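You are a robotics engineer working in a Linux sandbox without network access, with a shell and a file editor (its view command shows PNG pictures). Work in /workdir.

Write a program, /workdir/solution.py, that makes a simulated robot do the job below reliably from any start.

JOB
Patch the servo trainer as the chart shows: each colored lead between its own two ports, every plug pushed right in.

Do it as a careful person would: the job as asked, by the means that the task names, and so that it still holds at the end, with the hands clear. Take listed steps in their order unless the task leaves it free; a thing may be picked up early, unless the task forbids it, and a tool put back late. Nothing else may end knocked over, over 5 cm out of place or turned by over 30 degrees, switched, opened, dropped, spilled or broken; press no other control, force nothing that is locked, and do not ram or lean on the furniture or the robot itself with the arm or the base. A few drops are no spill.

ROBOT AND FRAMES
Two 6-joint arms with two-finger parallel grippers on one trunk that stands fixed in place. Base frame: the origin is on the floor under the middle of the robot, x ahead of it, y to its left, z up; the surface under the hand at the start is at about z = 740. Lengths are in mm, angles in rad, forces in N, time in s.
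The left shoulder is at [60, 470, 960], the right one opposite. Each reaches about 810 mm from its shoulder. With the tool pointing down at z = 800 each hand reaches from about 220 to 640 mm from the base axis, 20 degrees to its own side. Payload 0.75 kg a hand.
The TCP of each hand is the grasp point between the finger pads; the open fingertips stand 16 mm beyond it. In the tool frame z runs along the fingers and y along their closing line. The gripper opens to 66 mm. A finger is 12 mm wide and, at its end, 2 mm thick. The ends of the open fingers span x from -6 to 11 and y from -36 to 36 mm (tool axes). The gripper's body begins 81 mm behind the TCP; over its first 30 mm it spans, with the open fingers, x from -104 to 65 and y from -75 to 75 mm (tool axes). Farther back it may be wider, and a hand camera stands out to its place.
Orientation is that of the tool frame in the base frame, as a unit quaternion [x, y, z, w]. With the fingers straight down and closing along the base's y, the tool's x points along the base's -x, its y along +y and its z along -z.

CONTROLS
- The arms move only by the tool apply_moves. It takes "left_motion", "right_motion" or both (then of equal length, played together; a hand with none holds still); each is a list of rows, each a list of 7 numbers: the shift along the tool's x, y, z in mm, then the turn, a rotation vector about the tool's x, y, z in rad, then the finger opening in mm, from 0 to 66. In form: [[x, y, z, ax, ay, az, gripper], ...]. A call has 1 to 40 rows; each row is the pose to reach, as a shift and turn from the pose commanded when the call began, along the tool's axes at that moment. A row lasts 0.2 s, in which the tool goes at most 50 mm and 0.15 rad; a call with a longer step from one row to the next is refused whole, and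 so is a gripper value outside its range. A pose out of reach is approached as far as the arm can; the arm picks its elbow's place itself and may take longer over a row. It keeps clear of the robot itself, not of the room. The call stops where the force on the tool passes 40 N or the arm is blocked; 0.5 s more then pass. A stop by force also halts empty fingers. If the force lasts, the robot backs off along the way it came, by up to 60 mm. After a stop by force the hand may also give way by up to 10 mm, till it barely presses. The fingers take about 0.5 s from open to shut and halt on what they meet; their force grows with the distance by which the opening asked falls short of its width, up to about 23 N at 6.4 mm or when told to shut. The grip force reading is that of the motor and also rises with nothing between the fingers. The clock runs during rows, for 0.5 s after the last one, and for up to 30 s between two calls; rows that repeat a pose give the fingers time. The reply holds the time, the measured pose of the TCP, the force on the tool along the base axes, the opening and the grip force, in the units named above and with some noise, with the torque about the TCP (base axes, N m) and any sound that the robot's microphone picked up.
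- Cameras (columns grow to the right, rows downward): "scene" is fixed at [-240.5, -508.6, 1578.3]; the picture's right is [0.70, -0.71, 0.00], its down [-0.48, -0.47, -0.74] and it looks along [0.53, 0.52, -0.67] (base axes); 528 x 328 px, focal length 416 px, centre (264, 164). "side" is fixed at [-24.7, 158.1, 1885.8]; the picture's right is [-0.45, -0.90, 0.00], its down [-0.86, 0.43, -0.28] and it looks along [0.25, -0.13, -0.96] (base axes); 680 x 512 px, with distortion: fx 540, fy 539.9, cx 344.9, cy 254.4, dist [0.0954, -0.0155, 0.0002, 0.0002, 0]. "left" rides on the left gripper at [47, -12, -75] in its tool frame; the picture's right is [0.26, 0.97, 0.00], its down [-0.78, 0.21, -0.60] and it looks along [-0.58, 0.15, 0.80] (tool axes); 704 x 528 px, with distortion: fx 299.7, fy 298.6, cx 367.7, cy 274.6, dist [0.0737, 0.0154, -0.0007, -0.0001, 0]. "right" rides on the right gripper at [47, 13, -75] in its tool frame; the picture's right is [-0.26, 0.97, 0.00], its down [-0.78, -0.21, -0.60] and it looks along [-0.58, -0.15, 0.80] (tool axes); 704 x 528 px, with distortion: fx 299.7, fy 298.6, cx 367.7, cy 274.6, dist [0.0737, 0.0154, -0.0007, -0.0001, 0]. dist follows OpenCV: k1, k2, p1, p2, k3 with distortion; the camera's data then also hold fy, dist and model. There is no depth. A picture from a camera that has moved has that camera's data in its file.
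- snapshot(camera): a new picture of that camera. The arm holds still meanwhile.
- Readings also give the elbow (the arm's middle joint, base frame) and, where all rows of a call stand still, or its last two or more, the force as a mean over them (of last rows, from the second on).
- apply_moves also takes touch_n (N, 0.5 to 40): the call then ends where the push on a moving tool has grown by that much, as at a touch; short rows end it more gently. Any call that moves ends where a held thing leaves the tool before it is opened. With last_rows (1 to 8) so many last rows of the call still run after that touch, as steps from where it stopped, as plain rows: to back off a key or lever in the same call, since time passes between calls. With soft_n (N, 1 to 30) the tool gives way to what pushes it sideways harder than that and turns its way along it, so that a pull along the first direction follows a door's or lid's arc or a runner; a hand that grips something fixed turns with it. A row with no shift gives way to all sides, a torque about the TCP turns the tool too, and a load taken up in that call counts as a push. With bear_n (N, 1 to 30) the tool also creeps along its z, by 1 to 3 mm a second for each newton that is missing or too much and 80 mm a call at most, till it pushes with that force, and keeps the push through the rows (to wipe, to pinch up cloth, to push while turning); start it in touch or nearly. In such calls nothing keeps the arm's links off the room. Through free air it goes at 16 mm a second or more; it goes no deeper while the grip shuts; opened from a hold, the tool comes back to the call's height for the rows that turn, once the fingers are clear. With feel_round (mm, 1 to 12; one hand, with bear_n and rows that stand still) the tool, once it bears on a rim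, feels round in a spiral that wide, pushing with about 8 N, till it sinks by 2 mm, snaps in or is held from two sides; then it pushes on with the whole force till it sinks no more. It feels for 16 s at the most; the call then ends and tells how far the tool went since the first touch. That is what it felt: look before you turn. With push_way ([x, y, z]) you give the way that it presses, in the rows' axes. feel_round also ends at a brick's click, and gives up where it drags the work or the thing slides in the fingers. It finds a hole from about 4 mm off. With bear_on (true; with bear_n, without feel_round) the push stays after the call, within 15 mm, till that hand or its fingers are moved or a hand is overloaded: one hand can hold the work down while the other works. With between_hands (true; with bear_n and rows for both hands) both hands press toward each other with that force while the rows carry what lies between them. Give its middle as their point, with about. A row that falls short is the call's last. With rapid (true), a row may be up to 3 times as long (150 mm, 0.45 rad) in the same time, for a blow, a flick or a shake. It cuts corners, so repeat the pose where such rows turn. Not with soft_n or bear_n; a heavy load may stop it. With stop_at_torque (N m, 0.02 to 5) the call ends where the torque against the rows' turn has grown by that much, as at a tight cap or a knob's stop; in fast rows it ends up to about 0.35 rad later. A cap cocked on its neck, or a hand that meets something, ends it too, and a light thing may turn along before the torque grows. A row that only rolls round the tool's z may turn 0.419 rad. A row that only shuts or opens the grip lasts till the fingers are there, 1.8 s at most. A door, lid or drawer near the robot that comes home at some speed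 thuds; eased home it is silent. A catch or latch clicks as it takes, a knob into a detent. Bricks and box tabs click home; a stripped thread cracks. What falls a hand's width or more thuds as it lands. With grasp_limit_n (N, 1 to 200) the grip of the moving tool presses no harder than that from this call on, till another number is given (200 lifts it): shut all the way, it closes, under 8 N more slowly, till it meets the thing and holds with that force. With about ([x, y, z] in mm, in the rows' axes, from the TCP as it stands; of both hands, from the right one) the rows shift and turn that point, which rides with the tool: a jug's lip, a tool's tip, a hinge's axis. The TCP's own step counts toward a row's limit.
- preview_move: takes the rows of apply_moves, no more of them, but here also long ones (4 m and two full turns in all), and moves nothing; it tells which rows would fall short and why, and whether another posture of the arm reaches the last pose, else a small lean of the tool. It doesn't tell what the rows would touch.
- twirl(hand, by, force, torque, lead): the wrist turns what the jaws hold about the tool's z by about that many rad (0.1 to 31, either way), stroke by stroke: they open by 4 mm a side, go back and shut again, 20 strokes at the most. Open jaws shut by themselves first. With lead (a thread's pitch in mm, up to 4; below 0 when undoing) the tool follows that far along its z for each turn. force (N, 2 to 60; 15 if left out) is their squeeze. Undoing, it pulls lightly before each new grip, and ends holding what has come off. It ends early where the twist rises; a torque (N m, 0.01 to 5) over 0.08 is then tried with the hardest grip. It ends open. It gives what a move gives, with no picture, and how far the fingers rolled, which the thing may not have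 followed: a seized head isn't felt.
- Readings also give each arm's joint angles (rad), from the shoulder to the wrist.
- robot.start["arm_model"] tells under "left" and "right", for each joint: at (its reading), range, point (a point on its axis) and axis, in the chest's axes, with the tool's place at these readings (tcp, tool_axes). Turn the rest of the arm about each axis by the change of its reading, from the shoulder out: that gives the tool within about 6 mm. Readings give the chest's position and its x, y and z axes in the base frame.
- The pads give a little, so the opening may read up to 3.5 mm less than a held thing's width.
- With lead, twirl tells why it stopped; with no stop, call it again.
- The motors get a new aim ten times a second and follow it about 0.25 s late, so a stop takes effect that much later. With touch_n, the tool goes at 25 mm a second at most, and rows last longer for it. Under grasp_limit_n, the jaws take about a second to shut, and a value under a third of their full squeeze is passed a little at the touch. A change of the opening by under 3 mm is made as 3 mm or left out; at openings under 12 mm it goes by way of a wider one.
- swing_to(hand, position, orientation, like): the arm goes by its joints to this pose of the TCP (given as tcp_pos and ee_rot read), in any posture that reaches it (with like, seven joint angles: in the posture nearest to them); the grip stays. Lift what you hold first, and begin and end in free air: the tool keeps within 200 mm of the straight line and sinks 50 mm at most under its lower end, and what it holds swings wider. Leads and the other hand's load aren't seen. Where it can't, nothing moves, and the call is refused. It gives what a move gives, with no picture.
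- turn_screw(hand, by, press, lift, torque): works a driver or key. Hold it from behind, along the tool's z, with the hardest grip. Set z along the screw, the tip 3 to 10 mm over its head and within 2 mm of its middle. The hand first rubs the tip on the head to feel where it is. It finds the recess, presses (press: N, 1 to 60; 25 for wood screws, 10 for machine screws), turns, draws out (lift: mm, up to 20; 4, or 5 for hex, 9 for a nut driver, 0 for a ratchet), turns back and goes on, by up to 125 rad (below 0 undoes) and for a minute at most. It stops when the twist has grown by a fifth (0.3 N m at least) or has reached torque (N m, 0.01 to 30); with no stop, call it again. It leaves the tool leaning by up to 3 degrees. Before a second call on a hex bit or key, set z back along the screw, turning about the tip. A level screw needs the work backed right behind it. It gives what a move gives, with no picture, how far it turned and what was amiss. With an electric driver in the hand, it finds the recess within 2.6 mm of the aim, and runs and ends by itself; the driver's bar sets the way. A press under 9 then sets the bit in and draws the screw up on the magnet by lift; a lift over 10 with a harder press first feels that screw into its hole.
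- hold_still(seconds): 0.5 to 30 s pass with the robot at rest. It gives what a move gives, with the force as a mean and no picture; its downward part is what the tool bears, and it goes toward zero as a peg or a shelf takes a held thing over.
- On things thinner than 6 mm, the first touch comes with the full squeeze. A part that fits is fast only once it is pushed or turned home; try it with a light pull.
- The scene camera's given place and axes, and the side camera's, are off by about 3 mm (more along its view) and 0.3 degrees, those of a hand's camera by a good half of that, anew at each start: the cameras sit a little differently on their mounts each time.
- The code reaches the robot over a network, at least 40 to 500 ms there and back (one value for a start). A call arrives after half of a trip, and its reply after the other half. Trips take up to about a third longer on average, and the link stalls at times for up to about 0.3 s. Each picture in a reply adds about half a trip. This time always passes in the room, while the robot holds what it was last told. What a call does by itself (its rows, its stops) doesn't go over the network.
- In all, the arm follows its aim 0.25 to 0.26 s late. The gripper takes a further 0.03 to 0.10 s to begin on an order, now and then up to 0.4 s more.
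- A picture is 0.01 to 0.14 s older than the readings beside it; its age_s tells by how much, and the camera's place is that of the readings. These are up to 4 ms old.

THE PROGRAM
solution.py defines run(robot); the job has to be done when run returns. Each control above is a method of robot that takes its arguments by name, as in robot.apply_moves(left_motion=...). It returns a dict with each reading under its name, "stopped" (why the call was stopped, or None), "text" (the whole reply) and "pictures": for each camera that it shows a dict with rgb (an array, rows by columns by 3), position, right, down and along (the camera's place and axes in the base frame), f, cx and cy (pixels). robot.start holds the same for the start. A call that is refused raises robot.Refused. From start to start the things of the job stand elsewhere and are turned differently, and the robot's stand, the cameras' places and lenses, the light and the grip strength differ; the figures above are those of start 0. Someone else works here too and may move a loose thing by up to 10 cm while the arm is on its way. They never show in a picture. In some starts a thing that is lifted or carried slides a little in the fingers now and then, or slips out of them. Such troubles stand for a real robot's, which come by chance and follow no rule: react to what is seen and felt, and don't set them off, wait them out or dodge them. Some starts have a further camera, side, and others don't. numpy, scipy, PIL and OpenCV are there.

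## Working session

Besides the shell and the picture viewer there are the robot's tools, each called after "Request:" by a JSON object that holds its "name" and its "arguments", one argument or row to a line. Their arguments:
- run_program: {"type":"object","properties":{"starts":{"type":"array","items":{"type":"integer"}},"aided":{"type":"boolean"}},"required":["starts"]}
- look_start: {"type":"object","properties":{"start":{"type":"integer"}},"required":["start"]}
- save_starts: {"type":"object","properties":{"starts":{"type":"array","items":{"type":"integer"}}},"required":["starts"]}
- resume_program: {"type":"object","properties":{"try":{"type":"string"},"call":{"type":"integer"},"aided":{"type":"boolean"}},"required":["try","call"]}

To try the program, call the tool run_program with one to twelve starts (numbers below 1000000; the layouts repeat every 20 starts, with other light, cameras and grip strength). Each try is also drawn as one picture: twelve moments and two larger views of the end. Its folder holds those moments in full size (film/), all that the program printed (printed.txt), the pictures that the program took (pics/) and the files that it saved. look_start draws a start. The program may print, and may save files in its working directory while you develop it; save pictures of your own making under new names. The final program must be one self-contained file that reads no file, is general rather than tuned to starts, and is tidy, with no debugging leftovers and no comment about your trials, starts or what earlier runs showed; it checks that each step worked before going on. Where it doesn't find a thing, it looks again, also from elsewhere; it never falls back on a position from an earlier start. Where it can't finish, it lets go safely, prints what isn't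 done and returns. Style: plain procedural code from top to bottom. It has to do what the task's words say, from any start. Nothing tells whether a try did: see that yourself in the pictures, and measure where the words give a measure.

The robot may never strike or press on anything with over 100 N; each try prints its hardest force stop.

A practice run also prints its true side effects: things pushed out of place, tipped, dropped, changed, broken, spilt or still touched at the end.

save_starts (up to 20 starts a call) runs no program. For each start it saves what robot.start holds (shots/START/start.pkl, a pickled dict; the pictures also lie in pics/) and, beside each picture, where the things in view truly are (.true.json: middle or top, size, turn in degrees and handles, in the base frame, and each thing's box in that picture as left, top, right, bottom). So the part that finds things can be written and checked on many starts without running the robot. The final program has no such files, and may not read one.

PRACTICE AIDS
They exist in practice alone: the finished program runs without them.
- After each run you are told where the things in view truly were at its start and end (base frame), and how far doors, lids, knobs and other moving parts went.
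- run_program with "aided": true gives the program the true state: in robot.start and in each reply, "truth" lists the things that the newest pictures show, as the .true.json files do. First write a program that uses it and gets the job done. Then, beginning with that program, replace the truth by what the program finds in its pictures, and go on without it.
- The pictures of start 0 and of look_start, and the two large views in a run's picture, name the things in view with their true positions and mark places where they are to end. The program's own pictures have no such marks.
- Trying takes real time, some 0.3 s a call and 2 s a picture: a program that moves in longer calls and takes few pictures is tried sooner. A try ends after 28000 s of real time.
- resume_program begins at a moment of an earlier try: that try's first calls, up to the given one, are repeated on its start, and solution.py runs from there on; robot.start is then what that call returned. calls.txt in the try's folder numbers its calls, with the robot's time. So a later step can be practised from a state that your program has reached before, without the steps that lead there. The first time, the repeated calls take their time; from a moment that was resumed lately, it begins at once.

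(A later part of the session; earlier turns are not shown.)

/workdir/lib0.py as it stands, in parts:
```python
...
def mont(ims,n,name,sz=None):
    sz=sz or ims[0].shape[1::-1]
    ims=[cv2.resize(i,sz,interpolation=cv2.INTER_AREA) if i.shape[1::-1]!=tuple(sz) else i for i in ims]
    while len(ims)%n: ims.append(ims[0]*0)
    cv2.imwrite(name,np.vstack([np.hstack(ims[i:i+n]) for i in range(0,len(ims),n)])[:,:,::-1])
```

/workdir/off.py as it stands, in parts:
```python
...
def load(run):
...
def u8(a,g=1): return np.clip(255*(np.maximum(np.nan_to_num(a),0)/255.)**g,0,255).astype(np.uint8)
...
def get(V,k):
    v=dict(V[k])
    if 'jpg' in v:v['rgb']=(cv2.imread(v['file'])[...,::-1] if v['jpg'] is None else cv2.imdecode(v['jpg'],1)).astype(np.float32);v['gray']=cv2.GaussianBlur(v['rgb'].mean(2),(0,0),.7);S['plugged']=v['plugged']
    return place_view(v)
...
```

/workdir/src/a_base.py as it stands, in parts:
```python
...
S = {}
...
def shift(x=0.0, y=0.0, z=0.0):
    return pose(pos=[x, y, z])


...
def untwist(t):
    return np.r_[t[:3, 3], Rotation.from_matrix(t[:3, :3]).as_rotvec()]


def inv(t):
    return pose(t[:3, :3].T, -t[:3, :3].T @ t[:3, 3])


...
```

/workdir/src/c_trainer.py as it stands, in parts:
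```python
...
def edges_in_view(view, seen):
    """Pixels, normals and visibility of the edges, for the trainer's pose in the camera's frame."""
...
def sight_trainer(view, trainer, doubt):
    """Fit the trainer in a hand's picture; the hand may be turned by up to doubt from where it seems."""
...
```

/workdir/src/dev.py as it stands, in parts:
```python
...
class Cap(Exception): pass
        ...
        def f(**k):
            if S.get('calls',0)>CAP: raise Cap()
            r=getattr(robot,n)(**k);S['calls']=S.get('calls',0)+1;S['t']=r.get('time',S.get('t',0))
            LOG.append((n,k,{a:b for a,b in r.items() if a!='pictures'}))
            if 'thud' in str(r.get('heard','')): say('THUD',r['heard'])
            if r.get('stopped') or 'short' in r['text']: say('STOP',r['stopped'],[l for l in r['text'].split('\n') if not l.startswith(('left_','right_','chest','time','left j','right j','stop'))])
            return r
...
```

Request:
{"name": "run_program", "arguments": {
  "starts": [60,61,62,65,66,67,69,72,73,74,75,76]
}}

```text
start 60: the program ran to its end; ended at 1395 s after 859 calls; force stops 0; side effects: none; picture: runs/020_start60/film.png
truly, at the start (base frame, mm): red lead middle [226.0, 364.0, 743.0]; red plug middle [236.0, 517.0, 747.0], turned 167.0 degrees; yellow lead middle [396.0, -269.0, 743.0]; yellow plug middle [408.0, -117.0, 747.0], turned 166.0 degrees; yellow plug middle [386.0, -422.0, 747.0], turned 166.0 degrees; blue lead middle [297.0, -177.0, 743.0]; blue plug middle [286.0, -24.0, 747.0], turned 177.0 degrees; blue plug middle [317.0, -329.0, 747.0], turned 14.0 degrees; black lead middle [288.0, 334.0, 743.0]; black plug middle [298.0, 487.0, 747.0], turned 3.0 degrees; black plug middle [269.0,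 182.0, 747.0], turned 166.0 degrees; green lead middle [413.0, -57.0, 743.0]; green plug middle [394.0, 205.0, 747.0], turned 175.0 degrees; green plug middle [434.0, -320.0, 747.0], turned 175.0 degrees; orange lead middle [373.0, 47.0, 743.0]; orange plug middle [374.0, 410.0, 747.0], turned 170.0 degrees
truly, at the end (base frame, mm): red lead middle [374.0, 328.0, 779.0]; red plug middle [463.0, 358.0, 787.0], turned 94.0 degrees; yellow lead middle [391.0, 189.0, 772.0]; yellow plug middle [462.0, 198.0, 787.0], turned 86.0 degrees; yellow plug middle [463.0, 127.0, 787.0], turned 90.0 degrees; blue lead middle [373.0, 2.0, 779.0]; blue plug middle [463.0, 38.0, 787.0], turned 89.0 degrees; blue plug middle [462.0, -33.0, 787.0], turned 90.0 degrees; black lead middle [373.0, -108.0, 778.0]; black plug middle [463.0, -78.0, 787.0], turned 46.0 degrees; black plug middle [463.0, -148.0, 787.0], turned -91.0 degrees; green lead middle [341.0, -47.0, 757.0]; green plug middle [463.0, 82.0, 787.0], turned 85.0 degrees; green plug middle [463.0, -193.0, 787.0], turned -91.0 degrees; orange lead middle [327.0, 12.0, 753.0]; orange plug middle [462.0, 242.0, 787.0], turned -21.0 degrees
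All twelve plugs are right in.

start 61: the program ran to its end; ended at 1993 s after 1473 calls; force stops 0; side effects: none; picture: runs/020_start61/film.png
truly, at the start (base frame, mm): red lead middle [250.0, 327.0, 743.0]; red plug middle [252.0, 480.0, 747.0], turned 170.0 degrees; red plug middle [247.0, 174.0, 747.0], turned 9.0 degrees; yellow lead middle [336.0, -216.0, 743.0]; yellow plug middle [313.0, -65.0, 747.0], turned 180.0 degrees; yellow plug middle [362.0, -367.0, 747.0], turned 179.0 degrees; blue lead middle [271.0, -220.0, 743.0]; blue plug middle [254.0, -68.0, 747.0], turned 179.0 degrees; blue plug middle [296.0, -371.0, 747.0], turned 16.0 degrees; black lead middle [402.0, 388.0, 743.0]; black plug middle [344.0, 529.0, 747.0], turned 29.0 degrees; black plug middle [453.0, 243.0, 747.0], turned -167.0 degrees; green lead middle [415.0, 0.0, 743.0]; green plug middle [378.0, 260.0, 747.0], turned -180.0 degrees; green plug middle [450.0, -257.0, 747.0], turned 169.0 degrees; orange lead middle [466.0, 74.0, 743.0]
truly, at the end (base frame, mm): red lead middle [423.0, 328.0, 779.0]; red plug middle [513.0, 357.0, 787.0], turned 93.0 degrees; red plug middle [512.0, 287.0, 787.0], turned -89.0 degrees; yellow lead middle [461.0, 193.0, 774.0]; yellow plug middle [512.0, 198.0, 787.0], turned 69.0 degrees; yellow plug middle [512.0, 128.0, 787.0], turned -112.0 degrees; blue lead middle [459.0, -28.0, 773.0]; blue plug middle [513.0, -33.0, 787.0], turned 92.0 degrees; blue plug middle [513.0, 38.0, 787.0], turned -90.0 degrees; black lead middle [423.0, -109.0, 779.0]; black plug middle [513.0, -78.0, 787.0], turned -125.0 degrees; black plug middle [513.0, -148.0, 787.0], turned 82.0 degrees; green lead middle [391.0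, -40.0, 759.0]; green plug middle [513.0, 82.0, 787.0], turned -49.0 degrees; green plug middle [513.0, -193.0, 787.0], turned -95.0 degrees; orange lead middle [378.0, 29.0, 756.0]
All twelve plugs are right in.

start 62: the program ran to its end; ended at 1105 s after 788 calls; force stops 0; side effects: none; picture: runs/020_start62/film.png
truly, at the start (base frame, mm): red lead middle [279.0, 355.0, 743.0]; red plug middle [273.0, 508.0, 747.0], turned 173.0 degrees; red plug middle [283.0, 202.0, 747.0], turned 12.0 degrees; yellow lead middle [336.0, -175.0, 743.0]; yellow plug middle [334.0, -22.0, 747.0], turned 172.0 degrees; yellow plug middle [340.0, -328.0, 747.0], turned 171.0 degrees; blue lead middle [268.0, -211.0, 743.0]; blue plug middle [259.0, -57.0, 747.0], turned 176.0 degrees; blue plug middle [286.0, -362.0, 747.0], turned 13.0 degrees; black lead middle [296.0, 203.0, 743.0]; black plug middle [316.0, 355.0, 747.0], turned -1.0 degrees; black plug middle [267.0, 53.0, 747.0], turned 162.0 degrees; green lead middle [347.0, 118.0, 743.0]; green plug middle [355.0, 381.0, 747.0], turned 169.0 degrees; green plug middle [341.0, -145.0, 747.0], turned 169.0 degrees; orange lead middle [464.0, 107.0, 743.0]
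truly, at the end (base frame, mm): red lead middle [424.0, 323.0, 778.0]; red plug middle [513.0, 357.0, 787.0], turned 91.0 degrees; red plug middle [513.0, 287.0, 787.0], turned -92.0 degrees; yellow lead middle [441.0, 162.0, 788.0]; yellow plug middle [513.0, 127.0, 787.0], turned 90.0 degrees; yellow plug middle [513.0, 197.0, 787.0], turned 90.0 degrees; blue lead middle [427.0, 11.0, 785.0]; blue plug middle [513.0, 38.0, 787.0], turned 91.0 degrees; blue plug middle [513.0, -33.0, 787.0], turned -89.0 degrees; black lead middle [467.0, -130.0, 788.0]; black plug middle [513.0, -148.0, 787.0], turned 90.0 degrees; black plug middle [513.0, -78.0, 787.0], turned 91.0 degrees; green lead middle [422.0, -5.0, 788.0]; green plug middle [512.0, 83.0, 787.0], turned 69.0 degrees; green plug middle [513.0, -192.0, 787.0], turned 105.0 degrees; orange lead middle [376.0, 11.0, 755.0]
All twelve plugs are right in.

start 65: the program ran to its end; ended at 1163 s after 762 calls; force stops 1, the hardest at 40 N; side effects: none; picture: runs/020_start65/film.png
truly, at the start (base frame, mm): red lead middle [217.0, 160.0, 743.0]; red plug middle [219.0, 7.0, 747.0], turned 11.0 degrees; yellow lead middle [369.0, -397.0, 743.0]; yellow plug middle [416.0, -252.0, 747.0], turned 153.0 degrees; yellow plug middle [324.0, -543.0, 747.0], turned 152.0 degrees; blue lead middle [235.0, -213.0, 743.0]; blue plug middle [253.0, -61.0, 747.0], turned 166.0 degrees; blue plug middle [224.0, -365.0, 747.0], turned 3.0 degrees; black lead middle [286.0, 184.0, 743.0]; black plug middle [286.0, 337.0, 747.0], turned 7.0 degrees; black plug middle [277.0, 31.0, 747.0], turned 170.0 degrees; green lead middle [371.0, -164.0, 743.0]; green plug middle [422.0, 94.0,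 747.0], turned 159.0 degrees; green plug middle [322.0, -422.0, 747.0], turned 160.0 degrees; orange lead middle [360.0, 88.0, 743.0]; orange plug middle [377.0, 450.0, 747.0], turned 168.0 degrees
truly, at the end (base frame, mm): red lead middle [374.0, 223.0, 777.0]; red plug middle [463.0, 258.0, 787.0], turned 90.0 degrees; red plug middle [463.0, 188.0, 787.0], turned 83.0 degrees; yellow lead middle [374.0, 61.0, 776.0]; yellow plug middle [463.0, 98.0, 787.0], turned 90.0 degrees; yellow plug middle [463.0, 28.0, 787.0], turned -90.0 degrees; blue lead middle [373.0, -101.0, 777.0]; blue plug middle [463.0, -62.0, 787.0], turned 89.0 degrees; blue plug middle [463.0, -132.0, 787.0], turned 103.0 degrees; black lead middle [373.0, -208.0, 779.0]; black plug middle [463.0, -178.0, 787.0], turned 121.0 degrees; black plug middle [462.0, -247.0, 787.0], turned -91.0 degrees; green lead middle [339.0, -158.0, 760.0]; green plug middle [463.0, -18.0, 787.0], turned -77.0 degrees; green plug middle [462.0, -293.0, 787.0], turned 91.0 degrees; orange lead middle [328.0, -78.0, 757.0]
All twelve plugs are right in.

start 66: the program ran to its end; ended at 1241 s after 773 calls; force stops 0; side effects: none; picture: runs/020_start66/film.png
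truly, at the start (base frame, mm): red lead middle [272.0, 197.0, 743.0]; red plug middle [268.0, 350.0, 747.0], turned 173.0 degrees; red plug middle [275.0, 44.0, 747.0], turned 11.0 degrees; yellow lead middle [356.0, -301.0, 743.0]; yellow plug middle [331.0, -150.0, 747.0], turned -180.0 degrees; yellow plug middle [384.0, -451.0, 747.0], turned 180.0 degrees; blue lead middle [288.0, -203.0, 743.0]; blue plug middle [289.0, -49.0, 747.0], turned 173.0 degrees; blue plug middle [295.0, -355.0, 747.0], turned 10.0 degrees; black lead middle [356.0, 302.0, 743.0]; black plug middle [371.0, 454.0, 747.0], turned 1.0 degrees; black plug middle [331.0, 151.0, 747.0], turned 164.0 degrees; green lead middle [418.0, -113.0, 743.0]; green plug middle [385.0, 148.0, 747.0], turned 178.0 degrees; green plug middle [453.0, -373.0, 747.0], turned 178.0 degrees; orange lead middle [479.0, 89.0, 743.0]
truly, at the end (base frame, mm): red lead middle [424.0, 273.0, 779.0]; red plug middle [513.0, 308.0, 787.0], turned 90.0 degrees; red plug middle [513.0, 238.0, 787.0], turned 78.0 degrees; yellow lead middle [423.0, 114.0, 778.0]; yellow plug middle [513.0, 148.0, 787.0], turned -92.0 degrees; yellow plug middle [513.0, 78.0, 787.0], turned 28.0 degrees; blue lead middle [425.0, -48.0, 777.0]; blue plug middle [513.0, -13.0, 787.0], turned 90.0 degrees; blue plug middle [513.0, -82.0, 787.0], turned -93.0 degrees; black lead middle [423.0, -158.0, 777.0]; black plug middle [513.0, -127.0, 787.0], turned 23.0 degrees; black plug middle [513.0, -197.0, 787.0], turned 89.0 degrees; green lead middle [387.0, -100.0, 760.0]; green plug middle [512.0, 33.0, 787.0], turned -91.0 degrees; green plug middle [512.0, -242.0, 787.0], turned -87.0 degrees; orange lead middle [378.0, -40.0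, 757.0]
All twelve plugs are right in.

start 67: the program ran to its end; ended at 1370 s after 881 calls; force stops 1, the hardest at 40 N; side effects: none; picture: runs/020_start67/film.png
truly, at the start (base frame, mm): red lead middle [217.0, 277.0, 743.0]; red plug middle [198.0, 429.0, 747.0], turned 178.0 degrees; red plug middle [234.0, 125.0, 747.0], turned 16.0 degrees; yellow lead middle [358.0, -229.0, 743.0]; yellow plug middle [400.0, -82.0, 747.0], turned 156.0 degrees; yellow plug middle [314.0, -376.0, 747.0], turned 17.0 degrees; blue lead middle [209.0, -134.0, 743.0]; blue plug middle [201.0, 19.0, 747.0], turned 176.0 degrees; blue plug middle [225.0, -286.0, 747.0], turned 13.0 degrees; black lead middle [283.0, 361.0, 743.0]; black plug middle [282.0, 514.0, 747.0], turned 7.0 degrees; black plug middle [275.0, 208.0, 747.0], turned 170.0 degrees; green lead middle [314.0, 66.0, 743.0]; green plug middle [315.0, 330.0, 747.0], turned 170.0 degrees; green plug middle [314.0, -196.0, 747.0], turned 171.0 degrees; orange lead middle [409.0, 158.0, 743.0]
truly, at the end (base frame, mm): red lead middle [374.0, 378.0, 778.0]; red plug middle [463.0, 408.0, 787.0], turned 90.0 degrees; red plug middle [463.0, 337.0, 787.0], turned -91.0 degrees; yellow lead middle [413.0, 247.0, 786.0]; yellow plug middle [463.0, 247.0, 787.0], turned 90.0 degrees; yellow plug middle [462.0, 178.0, 787.0], turned 90.0 degrees; blue lead middle [372.0, 62.0, 785.0]; blue plug middle [462.0, 88.0, 787.0], turned 48.0 degrees; blue plug middle [461.0, 18.0, 787.0], turned -100.0 degrees; black lead middle [401.0, -92.0, 776.0]; black plug middle [463.0, -98.0, 787.0], turned 78.0 degrees; black plug middle [463.0, -28.0, 787.0], turned 91.0 degrees; green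 lead middle [338.0, 7.0, 762.0]; green plug middle [463.0, 132.0, 787.0], turned -72.0 degrees; green plug middle [462.0, -142.0, 787.0], turned -92.0 degrees; orange lead middle [347.0, 88.0, 754.0]
All twelve plugs are right in.

start 69: the program ran to its end; ended at 1747 s after 961 calls; force stops 0; side effects: none; picture: runs/020_start69/film.png
truly, at the start (base frame, mm): red lead middle [267.0, 266.0, 743.0]; red plug middle [256.0, 419.0, 747.0], turned 174.0 degrees; red plug middle [275.0, 113.0, 747.0], turned 13.0 degrees; yellow lead middle [440.0, -300.0, 743.0]; yellow plug middle [437.0, -147.0, 747.0], turned 172.0 degrees; yellow plug middle [446.0, -453.0, 747.0], turned 172.0 degrees; blue lead middle [346.0, -253.0, 743.0]; blue plug middle [342.0, -100.0, 747.0], turned 175.0 degrees; blue plug middle [359.0, -405.0, 747.0], turned 12.0 degrees; black lead middle [445.0, 178.0, 744.0]; black plug middle [492.0, 312.0, 747.0], turned 163.0 degrees; black plug middle [320.0, 116.0, 747.0], turned 162.0 degrees; green lead middle [479.0, -6.0, 744.0]; green plug middle [414.0, 248.0, 747.0], turned -148.0 degrees; green plug middle [504.0, -267.0, 747.0], turned 179.0 degrees; orange lead middle [384.0, 54.0, 743.0]
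truly, at the end (base frame, mm): red lead middle [431.0, 254.0, 783.0]; red plug middle [513.0, 307.0, 787.0], turned -89.0 degrees; red plug middle [512.0, 237.0, 787.0], turned -92.0 degrees; yellow lead middle [425.0, 104.0, 777.0]; yellow plug middle [512.0, 148.0, 787.0], turned -85.0 degrees; yellow plug middle [513.0, 77.0, 787.0], turned -129.0 degrees; blue lead middle [425.0, -50.0, 775.0]; blue plug middle [513.0, -12.0, 787.0], turned 88.0 degrees; blue plug middle [513.0, -83.0, 787.0], turned 100.0 degrees; black lead middle [484.0, -188.0, 781.0]; black plug middle [513.0, -198.0, 787.0], turned 90.0 degrees; black plug middle [513.0, -128.0, 787.0], turned 90.0 degrees; green lead middle [440.0, -73.0, 782.0]; green plug middle [513.0, 33.0, 787.0], turned -89.0 degrees; green plug middle [513.0, -242.0, 787.0], turned -76.0 degrees; orange lead middle [376.0, -32.0, 756.0]
All twelve plugs are right in.

start 72: the program ran to its end; ended at 1306 s after 943 calls; force stops 0; side effects: none; picture: runs/020_start72/film.png
truly, at the start (base frame, mm): red lead middle [326.0, 348.0, 743.0]; red plug middle [365.0, 496.0, 747.0], turned 156.0 degrees; red plug middle [286.0, 201.0, 747.0], turned -5.0 degrees; yellow lead middle [350.0, -252.0, 743.0]; yellow plug middle [332.0, -100.0, 747.0], turned 178.0 degrees; yellow plug middle [371.0, -404.0, 747.0], turned 177.0 degrees; blue lead middle [267.0, -201.0, 743.0]; blue plug middle [253.0, -48.0, 747.0], turned 178.0 degrees; blue plug middle [288.0, -352.0, 747.0], turned 15.0 degrees; black lead middle [412.0, 355.0, 743.0]; black plug middle [406.0, 507.0, 747.0], turned 14.0 degrees; black plug middle [390.0, 204.0, 747.0], turned 161.0 degrees; green lead middle [427.0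, 93.0, 743.0]; green plug middle [470.0, 353.0, 747.0], turned 167.0 degrees; green plug middle [382.0, -166.0, 747.0], turned 162.0 degrees; orange lead middle [476.0, 56.0, 743.0]
truly, at the end (base frame, mm): red lead middle [423.0, 273.0, 779.0]; red plug middle [513.0, 308.0, 787.0], turned 91.0 degrees; red plug middle [513.0, 238.0, 787.0], turned -66.0 degrees; yellow lead middle [425.0, 107.0, 777.0]; yellow plug middle [513.0, 78.0, 787.0], turned -114.0 degrees; yellow plug middle [513.0, 148.0, 787.0], turned -89.0 degrees; blue lead middle [427.0, -46.0, 768.0]; blue plug middle [513.0, -12.0, 787.0], turned 90.0 degrees; blue plug middle [513.0, -82.0, 787.0], turned -153.0 degrees; black lead middle [423.0, -157.0, 778.0]; black plug middle [513.0, -127.0, 787.0], turned -92.0 degrees; black plug middle [513.0, -197.0, 787.0], turned -105.0 degrees; green lead middle [394.0, -83.0, 761.0]; green plug middle [513.0, 33.0, 787.0], turned -75.0 degrees; green plug middle [512.0, -242.0, 787.0], turned -105.0 degrees; orange lead middle [376.0, -61.0, 757.0]
All twelve plugs are right in.

start 73: the program ran to its end; ended at 171 s after 87 calls; force stops 0; side effects: none; picture: runs/020_start73/film.png
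truly, at the start (base frame, mm): red lead middle [249.0, 375.0, 743.0]; red plug middle [246.0, 528.0, 747.0], turned 172.0 degrees; red plug middle [251.0, 222.0, 747.0], turned 11.0 degrees; yellow lead middle [335.0, -162.0, 743.0]; yellow plug middle [313.0, -11.0, 747.0], turned 179.0 degrees; yellow plug middle [360.0, -313.0, 747.0], turned 179.0 degrees; blue lead middle [253.0, -140.0, 743.0]; blue plug middle [246.0, 13.0, 747.0], turned 175.0 degrees; blue plug middle [268.0, -292.0, 747.0], turned 12.0 degrees; black lead middle [350.0, 302.0, 743.0]; black plug middle [303.0, 447.0, 747.0], turned 24.0 degrees; black plug middle [388.0, 153.0, 747.0], turned -172.0 degrees; green lead middle [458.0, 89.0, 744.0]; green plug middle [463.0, 350.0, 747.0], turned 173.0 degrees; green plug middle [472.0, -172.0, 747.0], turned 10.0 degrees; orange lead middle [471.0, 54.0, 743.0]
truly, at the end (base frame, mm): red lead middle [249.0, 375.0, 743.0]; red plug middle [246.0, 528.0, 747.0], turned 172.0 degrees; red plug middle [251.0, 222.0, 747.0], turned 11.0 degrees; yellow lead middle [335.0, -162.0, 743.0]; yellow plug middle [313.0, -11.0, 747.0], turned 179.0 degrees; yellow plug middle [360.0, -313.0, 747.0], turned 179.0 degrees; blue lead middle [253.0, -140.0, 743.0]; blue plug middle [246.0, 13.0, 747.0], turned 175.0 degrees; blue plug middle [268.0, -292.0, 747.0], turned 12.0 degrees; black lead middle [350.0, 302.0, 743.0]; black plug middle [303.0, 447.0, 747.0], turned 24.0 degrees; black plug middle [388.0, 153.0, 747.0], turned -172.0 degrees; green lead middle [458.0, 89.0, 744.0]; green plug middle [463.0, 350.0, 747.0], turned 173.0 degrees; green plug middle [472.0, -172.0, 747.0], turned 10.0 degrees; orange lead middle [471.0, 54.0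, 743.0]
Not done: the trainer was not found, so nothing is patched.

start 74: the program ran to its end; ended at 1470 s after 1025 calls; force stops 4, the hardest at 40 N; side effects: none; picture: runs/020_start74/film.png
truly, at the start (base frame, mm): red lead middle [224.0, 158.0, 743.0]; red plug middle [217.0, 311.0, 747.0], turned 174.0 degrees; red plug middle [230.0, 6.0, 747.0], turned 12.0 degrees; yellow lead middle [292.0, -334.0, 743.0]; yellow plug middle [284.0, -181.0, 747.0], turned 174.0 degrees; yellow plug middle [302.0, -487.0, 747.0], turned 173.0 degrees; blue lead middle [234.0, -285.0, 743.0]; blue plug middle [230.0, -132.0, 747.0], turned 175.0 degrees; blue plug middle [247.0, -437.0, 747.0], turned 12.0 degrees; black lead middle [285.0, 173.0, 743.0]; black plug middle [283.0, 326.0, 747.0], turned 7.0 degrees; black plug middle [277.0, 20.0, 747.0], turned 171.0 degrees; green lead middle [319.0, 17.0, 743.0]; green plug middle [322.0, 280.0, 747.0], turned 170.0 degrees; green plug middle [318.0, -246.0, 747.0], turned 170.0 degrees; orange lead middle [423.0, 2.0, 743.0]
truly, at the end (base frame, mm): red lead middle [374.0, 228.0, 779.0]; red plug middle [463.0, 257.0, 787.0], turned 102.0 degrees; red plug middle [463.0, 187.0, 787.0], turned 80.0 degrees; yellow lead middle [377.0, 76.0, 774.0]; yellow plug middle [463.0, 28.0, 787.0], turned 86.0 degrees; yellow plug middle [462.0, 97.0, 787.0], turned -91.0 degrees; blue lead middle [424.0, -119.0, 765.0]; blue plug middle [463.0, -132.0, 787.0], turned 102.0 degrees; blue plug middle [463.0, -63.0, 787.0], turned -90.0 degrees; black lead middle [373.0, -208.0, 778.0]; black plug middle [463.0, -177.0, 787.0], turned -155.0 degrees; black plug middle [463.0, -248.0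, 787.0], turned -91.0 degrees; green lead middle [396.0, -107.0, 767.0]; green plug middle [462.0, -18.0, 787.0], turned -89.0 degrees; green plug middle [463.0, -292.0, 787.0], turned 91.0 degrees; orange lead middle [326.0, -95.0, 755.0]
All twelve plugs are right in.

start 75: the program ran to its end; ended at 1283 s after 924 calls; force stops 1, the hardest at 40 N; side effects: none; picture: runs/020_start75/film.png
truly, at the start (base frame, mm): red lead middle [221.0, 247.0, 743.0]; red plug middle [215.0, 400.0, 747.0], turned 173.0 degrees; red plug middle [225.0, 94.0, 747.0], turned 12.0 degrees; yellow lead middle [288.0, -261.0, 743.0]; yellow plug middle [277.0, -108.0, 747.0], turned 175.0 degrees; yellow plug middle [300.0, -413.0, 747.0], turned 174.0 degrees; blue lead middle [228.0, -230.0, 743.0]; blue plug middle [241.0, -77.0, 747.0], turned 168.0 degrees; blue plug middle [224.0, -382.0, 747.0], turned 5.0 degrees; black lead middle [317.0, 221.0, 743.0]; black plug middle [293.0, 372.0, 747.0], turned 16.0 degrees; black plug middle [332.0, 69.0, 747.0], turned 179.0 degrees; green lead middle [427.0, 3.0, 744.0]; green plug middle [394.0, 260.0, 747.0], turned 8.0 degrees; green plug middle [436.0, -251.0, 747.0], turned 156.0 degrees; orange lead middle [419.0, 58.0, 743.0]
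truly, at the end (base frame, mm): red lead middle [374.0, 222.0, 778.0]; red plug middle [463.0, 258.0, 787.0], turned 94.0 degrees; red plug middle [463.0, 187.0, 787.0], turned 94.0 degrees; yellow lead middle [429.0, 53.0, 810.0]; yellow plug middle [463.0, 28.0, 787.0], turned -88.0 degrees; yellow plug middle [463.0, 97.0, 787.0], turned -89.0 degrees; blue lead middle [374.0, -107.0, 779.0]; blue plug middle [463.0, -63.0, 787.0], turned -89.0 degrees; blue plug middle [463.0, -133.0, 787.0], turned -91.0 degrees; black lead middle [373.0, -207.0, 776.0]; black plug middle [463.0, -178.0, 787.0], turned 91.0 degrees; black plug middle [463.0, -247.0, 787.0], turned 90.0 degrees; green lead middle [339.0, -148.0, 760.0]; green plug middle [463.0, -18.0, 787.0], turned -89.0 degrees; green plug middle [463.0, -293.0, 787.0], turned 91.0 degrees; orange lead middle [328.0, -85.0, 755.0]
All twelve plugs are right in.

start 76: the program ran to its end; ended at 1924 s after 1211 calls; force stops 0; side effects: none; picture: runs/020_start76/film.png
truly, at the start (base frame, mm): red lead middle [260.0, 275.0, 743.0]; red plug middle [255.0, 428.0, 747.0], turned 173.0 degrees; red plug middle [262.0, 122.0, 747.0], turned 11.0 degrees; yellow lead middle [313.0, -175.0, 743.0]; yellow plug middle [320.0, -23.0, 747.0], turned 168.0 degrees; yellow plug middle [308.0, -328.0, 747.0], turned 168.0 degrees; blue lead middle [257.0, -166.0, 743.0]; blue plug middle [272.0, -14.0, 747.0], turned 167.0 degrees; blue plug middle [251.0, -319.0, 747.0], turned 4.0 degrees; black lead middle [364.0, 279.0, 743.0]; black plug middle [334.0, 429.0, 747.0], turned 18.0 degrees; black plug middle [386.0, 128.0, 747.0], turned -178.0 degrees; green lead middle [498.0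, -99.0, 743.0]; green plug middle [506.0, 164.0, 747.0], turned 169.0 degrees; green plug middle [492.0, -361.0, 747.0], turned 169.0 degrees; orange lead middle [370.0, -15.0, 743.0]
truly, at the end (base frame, mm): red lead middle [423.0, 273.0, 778.0]; red plug middle [513.0, 307.0, 787.0], turned 86.0 degrees; red plug middle [512.0, 237.0, 787.0], turned 67.0 degrees; yellow lead middle [429.0, 89.0, 786.0]; yellow plug middle [513.0, 147.0, 787.0], turned -74.0 degrees; yellow plug middle [512.0, 77.0, 787.0], turned 106.0 degrees; blue lead middle [424.0, -47.0, 774.0]; blue plug middle [512.0, -12.0, 787.0], turned 88.0 degrees; blue plug middle [512.0, -82.0, 787.0], turned 125.0 degrees; black lead middle [430.0, -169.0, 775.0]; black plug middle [513.0, -128.0, 787.0], turned 90.0 degrees; black plug middle [513.0, -198.0, 787.0], turned 92.0 degrees; green lead middle [389.0, -104.0, 760.0]; green plug middle [513.0, 33.0, 787.0], turned -89.0 degrees; green plug middle [513.0, -243.0, 787.0], turned -88.0 degrees; orange lead middle [439.0, -76.0, 773.0]
All twelve plugs are right in.
```

```bash
cd /workdir; cp solution.py old/solution_020.py; cp -r src old/src_020; for d in runs/020*; do echo $d $(stat -c '%y' $d/log.txt | cut -c12-19) $(tail -1 $d/log.txt | cut -c1-100) jobs $(grep -c JOB $d/log.txt) lay $(grep -c "lay down" $d/log.txt) tug $(grep -c TUG $d/log.txt) pickfail $(grep -c "pick failed" $d/log.txt) unseen $(grep -c "not seen" $d/log.txt) rev $(grep -c REVERSED $d/log.txt) thud $(grep -c THUD $d/log.txt) stop $(grep -c STOP $d/log.txt); done; cat runs/020_start73/log.txt | cut -c1-220; grep -E "seated blue|JOB blue|STOP" runs/020_start67/log.txt | cut -c1-150
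```

```text
runs/020_start60 17:13:00 [859 v111] END 1395.2 [0, 1, 2, 3, 4, 5, 6, 7, 8, 9, 10, 11] cpu 96 MB 286 jobs 21 lay 4 tug 0 pickfail 3 unseen 0 rev 1 thud 0 stop 0
runs/020_start61 17:28:33 [1473 v223] END 1993.2 [0, 1, 2, 3, 4, 5, 6, 7, 8, 9, 10, 11] cpu 153 MB 286 jobs 23 lay 3 tug 0 pickfail 0 unseen 0 rev 0 thud 0 stop 0
runs/020_start62 17:03:38 [788 v89] END 1105.4 [0, 1, 2, 3, 4, 5, 6, 7, 8, 9, 10, 11] cpu 78 MB 277 jobs 15 lay 3 tug 0 pickfail 0 unseen 0 rev 0 thud 0 stop 0
runs/020_start65 17:03:07 [762 v87] END 1163.2 [0, 1, 2, 3, 4, 5, 6, 7, 8, 9, 10, 11] cpu 64 MB 264 jobs 13 lay 1 tug 0 pickfail 0 unseen 0 rev 0 thud 0 stop 1
runs/020_start66 17:04:28 [773 v92] END 1240.7 [0, 1, 2, 3, 4, 5, 6, 7, 8, 9, 10, 11] cpu 71 MB 267 jobs 14 lay 2 tug 1 pickfail 0 unseen 0 rev 0 thud 0 stop 0
runs/020_start67 17:13:47 [881 v121] END 1369.7 [0, 1, 2, 3, 4, 5, 6, 7, 8, 9, 10, 11] cpu 92 MB 287 jobs 17 lay 6 tug 1 pickfail 0 unseen 0 rev 0 thud 2 stop 1
runs/020_start69 17:17:43 [961 v119] END 1746.6 [0, 1, 2, 3, 4, 5, 6, 7, 8, 9, 10, 11] cpu 103 MB 302 jobs 19 lay 4 tug 1 pickfail 0 unseen 1 rev 0 thud 1 stop 0
runs/020_start72 17:08:40 [943 v110] END 1306.3 [0, 1, 2, 3, 4, 5, 6, 7, 8, 9, 10, 11] cpu 95 MB 266 jobs 15 lay 2 tug 1 pickfail 0 unseen 0 rev 0 thud 1 stop 0
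runs/020_start73 16:35:35 [87 v23] END 171.1 [] cpu 14 MB 224 jobs 0 lay 0 tug 0 pickfail 0 unseen 0 rev 0 thud 0 stop 0
runs/020_start74 17:12:55 [1025 v158] END 1469.7 [0, 1, 2, 3, 4, 5, 6, 7, 8, 9, 10, 11] cpu 112 MB 263 jobs 15 lay 4 tug 2 pickfail 0 unseen 0 rev 0 thud 0 stop 5
runs/020_start75 17:07:31 [924 v106] END 1283.2 [0, 1, 2, 3, 4, 5, 6, 7, 8, 9, 10, 11] cpu 92 MB 261 jobs 14 lay 2 tug 1 pickfail 0 unseen 0 rev 0 thud 0 stop 1
runs/020_start76 17:28:27 [1211 v193] END 1923.4 [0, 1, 2, 3, 4, 5, 6, 7, 8, 9, 10, 11] cpu 152 MB 289 jobs 24 lay 4 tug 2 pickfail 5 unseen 1 rev 0 thud 0 stop 0
[2 v-1] trainer guess [516. 106. 740.]
[2 v-1] travel failed -5.656856892499263
[4 v-1] travel failed -5.749017565463646
[7 v0] left sight 451 0.93
[9 v1] left sight 135 0.6
[11 v2] left sight 243 0.74
[13 v3] left sight 279 0.87
[15 v4] left sight 148 0.79
[17 v5] left sight 214 0.84
[19 v6] left sight 411 0.93
[21 v7] left sight 330 0.96
[21 v7] left (array([1.9, 1.2, 2.7]), np.int64(56)) [1.  8.  5.4 3.9 1.3 0.8 1.4 1.1] [519.1 105.8 741.2] [ 0.  -0.5  0.3  1.5 -1.4 -0.2  3.   0.7  1.1 -0.1 -0.   0.2]
[22 v7] travel failed -5.405867961639842
[24 v7] travel failed -5.37800547978577
[27 v8] right sight 168 0.32
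[29 v9] right sight 50 0.34
[32 v9] trainer guess [516. 109. 740.]
[32 v9] travel failed -5.925758194963805
[34 v9] travel failed -5.987864280500162
[37 v10] left sight 443 0.93
[39 v11] left sight 134 0.61
[41 v12] left sight 254 0.79
[43 v13] left sight 284 0.91
[45 v14] left sight 132 0.69
[47 v15] left sight 217 0.86
[49 v16] left sight 421 0.99
[51 v17] left sight 332 0.98
[51 v17] left (array([1.9, 1.2, 2.7]), np.int64(56)) [1.  7.9 6.7 3.4 6.3 0.9 1.5 1.3] [519.1 105.9 741.4] [ 0.  -0.5  0.4  1.5 -1.4 -0.1  2.8  0.7  0.8 -0.1 -0.   0.1]
[52 v17] travel failed -4.942796043169324
[54 v17] travel failed -5.211071388766413
[57 v18] right sight 153 0.3
[59 v19] right sight 50 0.33
[62 v19] trainer guess [257.9 285.1 740. ]
[62 v19] travel failed -100.628812674654
[64 v19] travel failed -100.41476632047693
[65 v19] travel failed -67.79320887615847
[66 v19] travel failed -67.80858337162726
[67 v19] travel failed -16.128359530341868
[68 v19] travel failed -16.118468866839862
[71 v20] left sight 24 0.08
[73 v21] left sight 22 0.05
[76 v21] trainer guess [ 450.9 -346.1  740. ]
[76 v21] travel failed -28.04235664154669
[78 v21] travel failed -28.55076288639225
[79 v21] travel failed -3.2792852701554693
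[80 v21] travel failed -3.3133970000919817
[83 v22] left sight 0 0.0
[85 v23] left sight 0 0.0
[87 v23] END 171.1 [] cpu 14 MB 224
[343 v60] JOB blue (-268,-103,6.9,94) -> 7 right (-3, 15, 20, 0) 19.5 False False -107.0
[368 v63] JOB blue (-158,-42,7.0,61) -> 6 left (-3, 25, 0, 0) 2.7 True False -107.0
[415 v67] JOB blue (-224,-184,6.9,-124) -> 7 left (-3, 25, 0, 0) 2.5 True False -107.0
[682 v95] STOP stopped in row 16 (left hand): the force on the tool passed its limit at 40 N (the readings are from after the stop); the commanded pos
[876 v120] seated blue 29.3 h36 s0.95 e15 r0 p8 t4
[876 v120] seated blue 29.0 h19 s0.95 e15 r0 p3 t3
```

View /workdir/runs/020_start73/film.png

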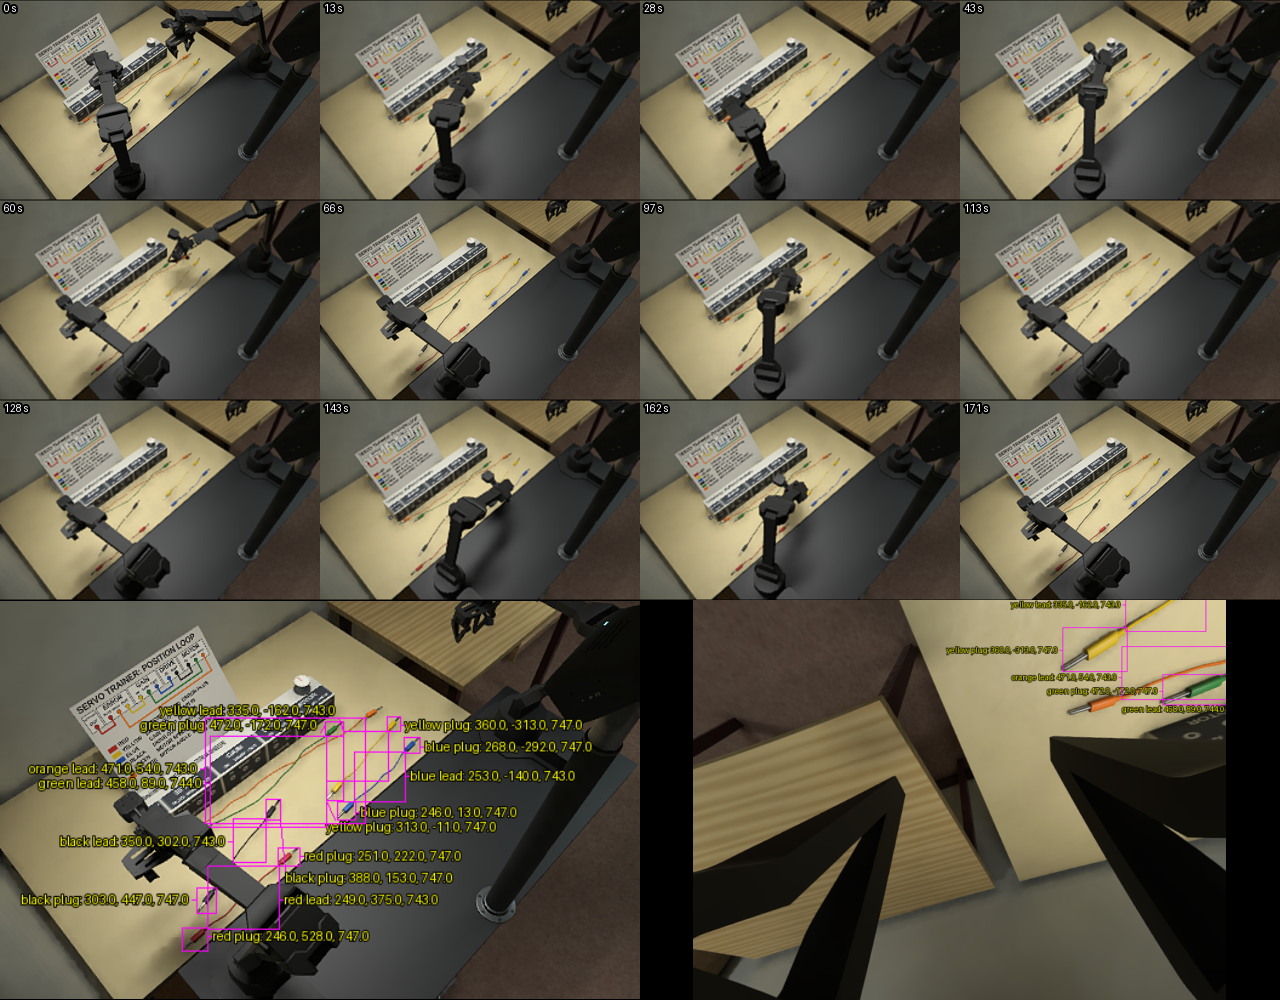

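```bash
cd /workdir; cat > t54.py <<'EOF'
exec(open('off.py').read())
LOG,V=load('020_start73');ims=[]
S['trainer']=shift(519.1,105.8,741.2);S['right']['errors']=np.zeros(12)
for k in (8,9):
    v=get(V,k)
    for doubt in (0.13,0.2):
        t=time.time();f=sight_trainer(v,S['trainer'],doubt);d=untwist(f['seen']@inv(inv(v['pose'])@S['trainer']));print(k,doubt,f['hits'],f['share'],d[:3],np.degrees(d[3:]),time.time()-t)
        im=u8(v['rgb'],.7).copy()
        for seen,c in ((inv(v['pose'])@S['trainer'],(255,0,0)),(f['seen'],(0,255,0))):
            uv,n,vis=edges_in_view(v,seen)
            for u in uv[vis]: im[int(u[1]),int(u[0])]=c
        ims.append(im)
mont(ims,2,'v/a.png',(880,660))
EOF
python3 t54.py; grep -h "sight" runs/020_start*/log.txt | awk '{print $3,$5,$6}' | paste -sd' ' | sed 's/left//g;s/right//g' | cut -c1-2500
```

```text
8 0.13 67 0.10965630114566285 [ 18.  -13.   -5.1] [-0.7 -7.8 -5.8] 0.42812395095825195
8 0.2 52 0.09683426443202979 [ 6.6 -2.6  7.2] [-4.4 -7.2 -7.1] 0.6990983486175537
9 0.13 13 0.08176100628930817 [-16.1   1.7  -2.2] [ 0.3  6.3 -5. ] 0.21881532669067383
9 0.2 34 0.12878787878787878 [ 18.7 -30.5  -0.6] [-13.5 -12.  -14.3] 0.3030884265899658
 420 0.88  144 0.75  241 0.74  324 0.85  117 0.69  148 0.82  335 0.93  292 0.98  409 0.84  127 0.82  223 0.77  206 0.94  139 0.79  91 0.77  284 0.82  161 0.89  441 0.98  136 0.61  273 0.81  336 0.96  223 0.98  186 0.89  378 0.98  284 0.98  567 0.94  114 0.76  233 0.79  226 0.96  143 0.85  104 0.95  332 0.98  172 1.0  447 0.97  252 0.94  284 0.85  322 0.96  213 0.99  220 0.97  398 0.99  292 0.99  531 0.91  112 0.74  250 0.85  221 0.95  141 0.84  84 0.76  332 0.97  163 0.94  436 0.75  118 0.63  238 0.84  221 0.88  143 0.76  102 0.73  338 0.84  192 0.95  145 0.74  240 0.76  269 0.83  146 0.75  145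 0.77  399 0.92  295 0.98  507 0.94  210 0.99  233 0.84  292 0.98  201 1.0  149 0.88  420 0.95  277 0.98  498 0.87  191 0.85  228 0.78  251 0.88  151 0.8  105 0.74  352 0.92  186 0.91  436 0.96  236 0.89  262 0.8  294 0.92  220 1.0  237 0.91  400 0.92  342 0.96  86 0.7  210 0.8  238 0.96  110 0.78  63 0.8  311 0.96  91 0.99  421 0.86  142 0.73  250 0.83  257 0.85  140 0.86  135 0.71  379 0.92  282 0.95  507 0.9  212 0.86  224 0.77  250 0.85  151 0.81  112 0.79  345 0.92  185 0.92  502 0.89  138 0.68  243 0.87  274 0.92  128 0.76  154 0.92  407 0.92  269 0.98  484 0.91  134 0.69  232 0.8  260 0.87  154 0.83  110 0.83  350 0.94  183 0.93  451 0.93  135 0.6  243 0.74  279 0.87  148 0.79  214 0.84  411 0.93  330 0.96  168 0.32  50 0.34  443 0.93  134 0.61  254 0.79  284 0.91  132 0.69  217 0.86  421 0.99  332 0.98  153 0.3  50 0.33  24 0.08  22 0.05  0 0.0  0 0.0  495 0.87  218 0.96  248 0.86  230 0.91  140 0.74  129 0.9  379 0.97  197 0.99  505 0.95  135 0.7  250 0.76  274 0.91  142 0.77  163 0.82  419 0.97  297 0.97  468 0.87  122 0.66  238 0.79  219 0.93  133 0.72  138 0.84  392 0.96  196 0.98  452 0.86  147 0.74  244 0.77  264 0.84  148 0.76  149 0.78  352 0.82  269 0.89  493 0.92  209 0.96  226 0.76  280 0.92  194 0.95  158 0.91  407 0.94  272 0.96  544 0.95  131 0.68  243 0.82  261 0.93  152 0.78  129 0.88  380 0.96  204 0.96
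```

View /workdir/v/a.png

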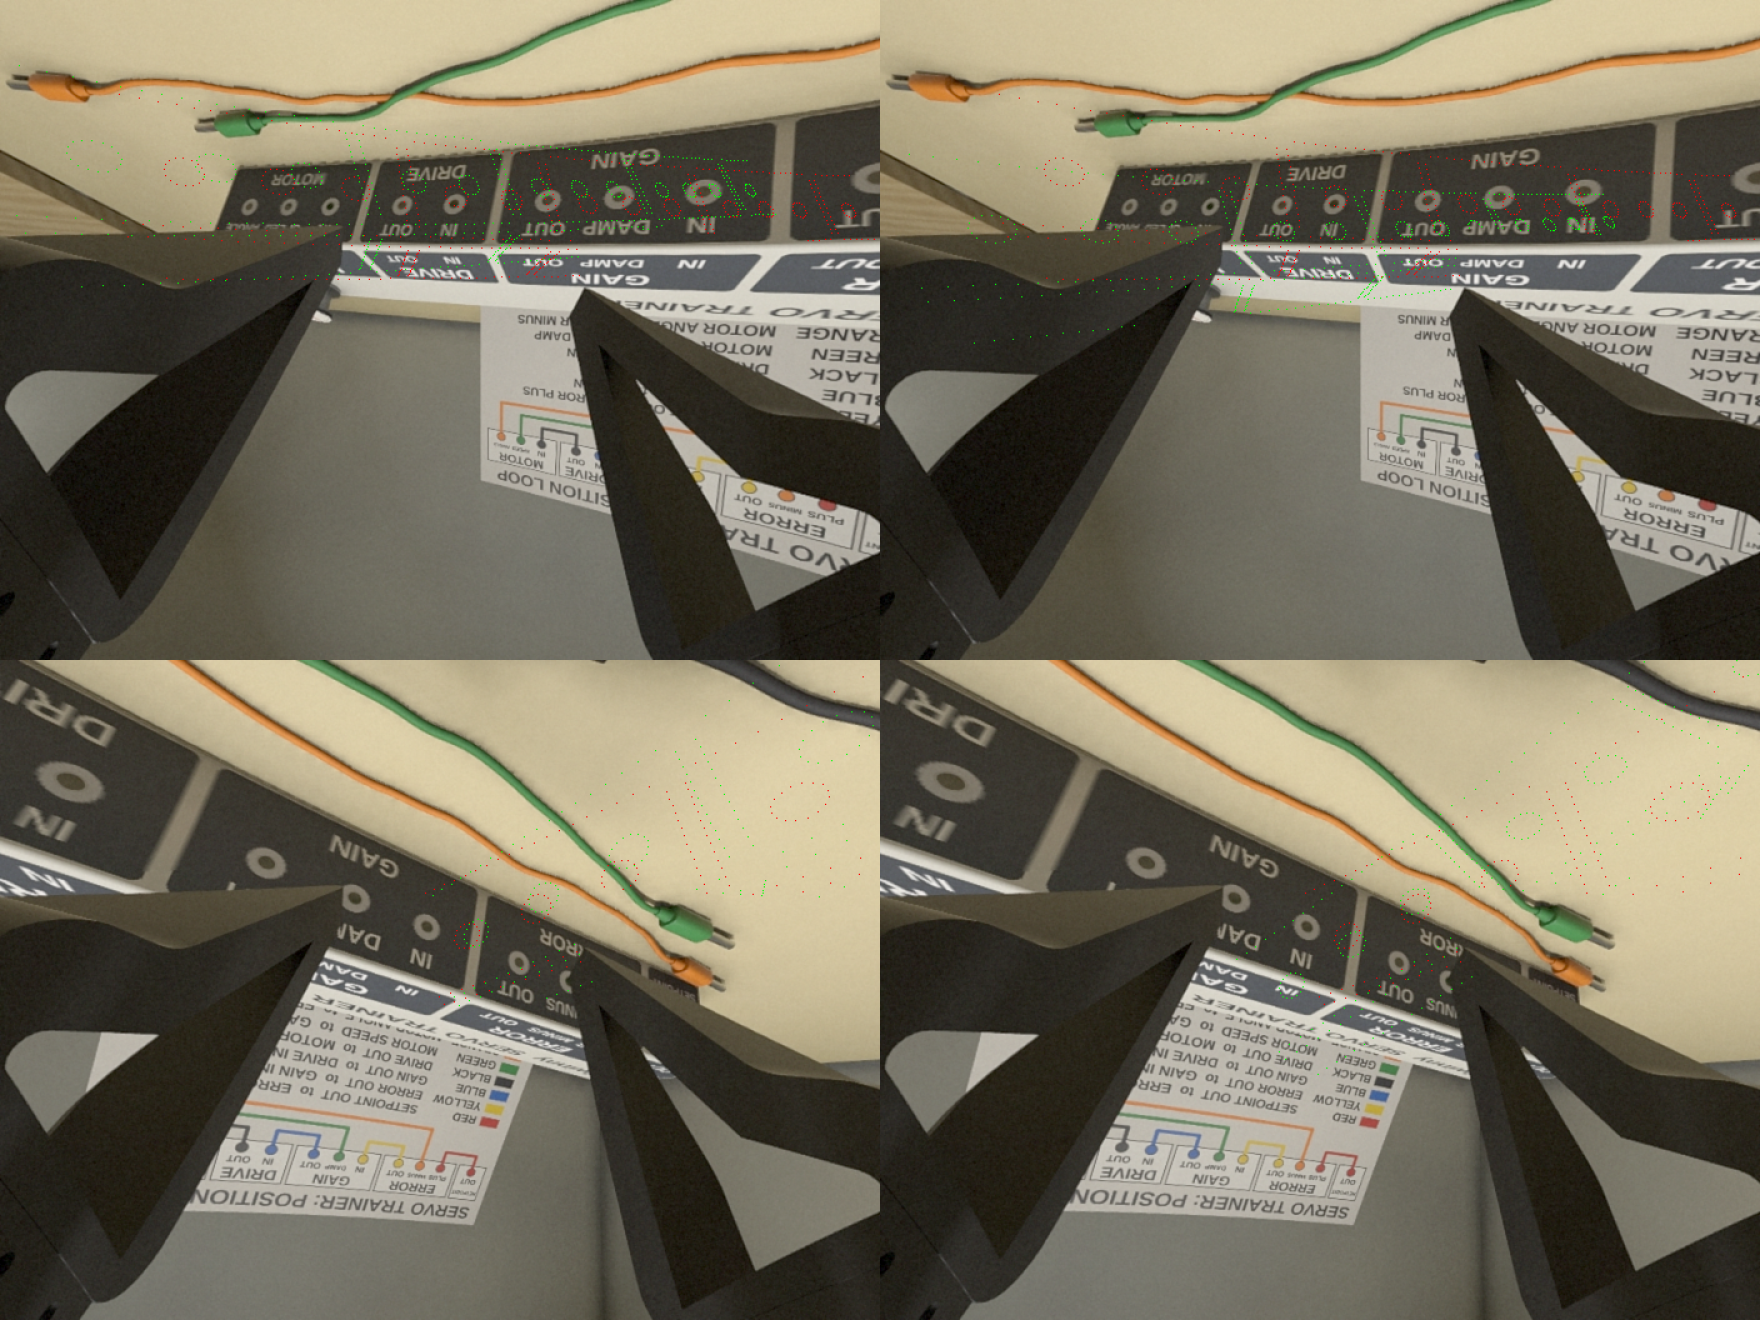

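```bash
cd /workdir; ls runs/020_start73/pics/*.png | xargs -n1 basename | paste -sd' '; sed -i "s/^S\['trainer'\]=shift/fs=sorted(f for f in glob.glob('runs\/020_start73\/pics\/*.png') if '000_' not in f and 'scene' not in f)\nfor v,f in zip(V,fs): v['file']=f\nS['trainer']=shift/" t54.py; python3 t54.py
```

```text
000_left.png 000_right.png 000_scene.png 000_side.png 009_left.png 011_left.png 014_left.png 016_left.png 020_left.png 022_left.png 025_left.png 027_left.png 035_right.png 037_right.png 041_scene.png 047_left.png 049_left.png 052_left.png 054_left.png 057_left.png 059_left.png 062_left.png 064_left.png 072_right.png 074_right.png 078_left.png 089_left.png 091_left.png 094_right.png 103_left.png 105_left.png
8 0.13 171 0.32947976878612717 [ -7.8   7.3 -18.4] [-0.3  4.3 -4.2] 0.42186546325683594
8 0.2 419 0.9010752688172043 [12.7 -3.6 -6.3] [-1.6  6.3 -4.1] 0.7575623989105225
9 0.13 50 0.3401360544217687 [-27.4   7.9  -5.2] [-0.5  6.3 -3.1] 0.23914790153503418
9 0.2 50 0.3401360544217687 [-27.8   7.5  -5.3] [-0.6  6.4 -3.1] 0.2781980037689209
```

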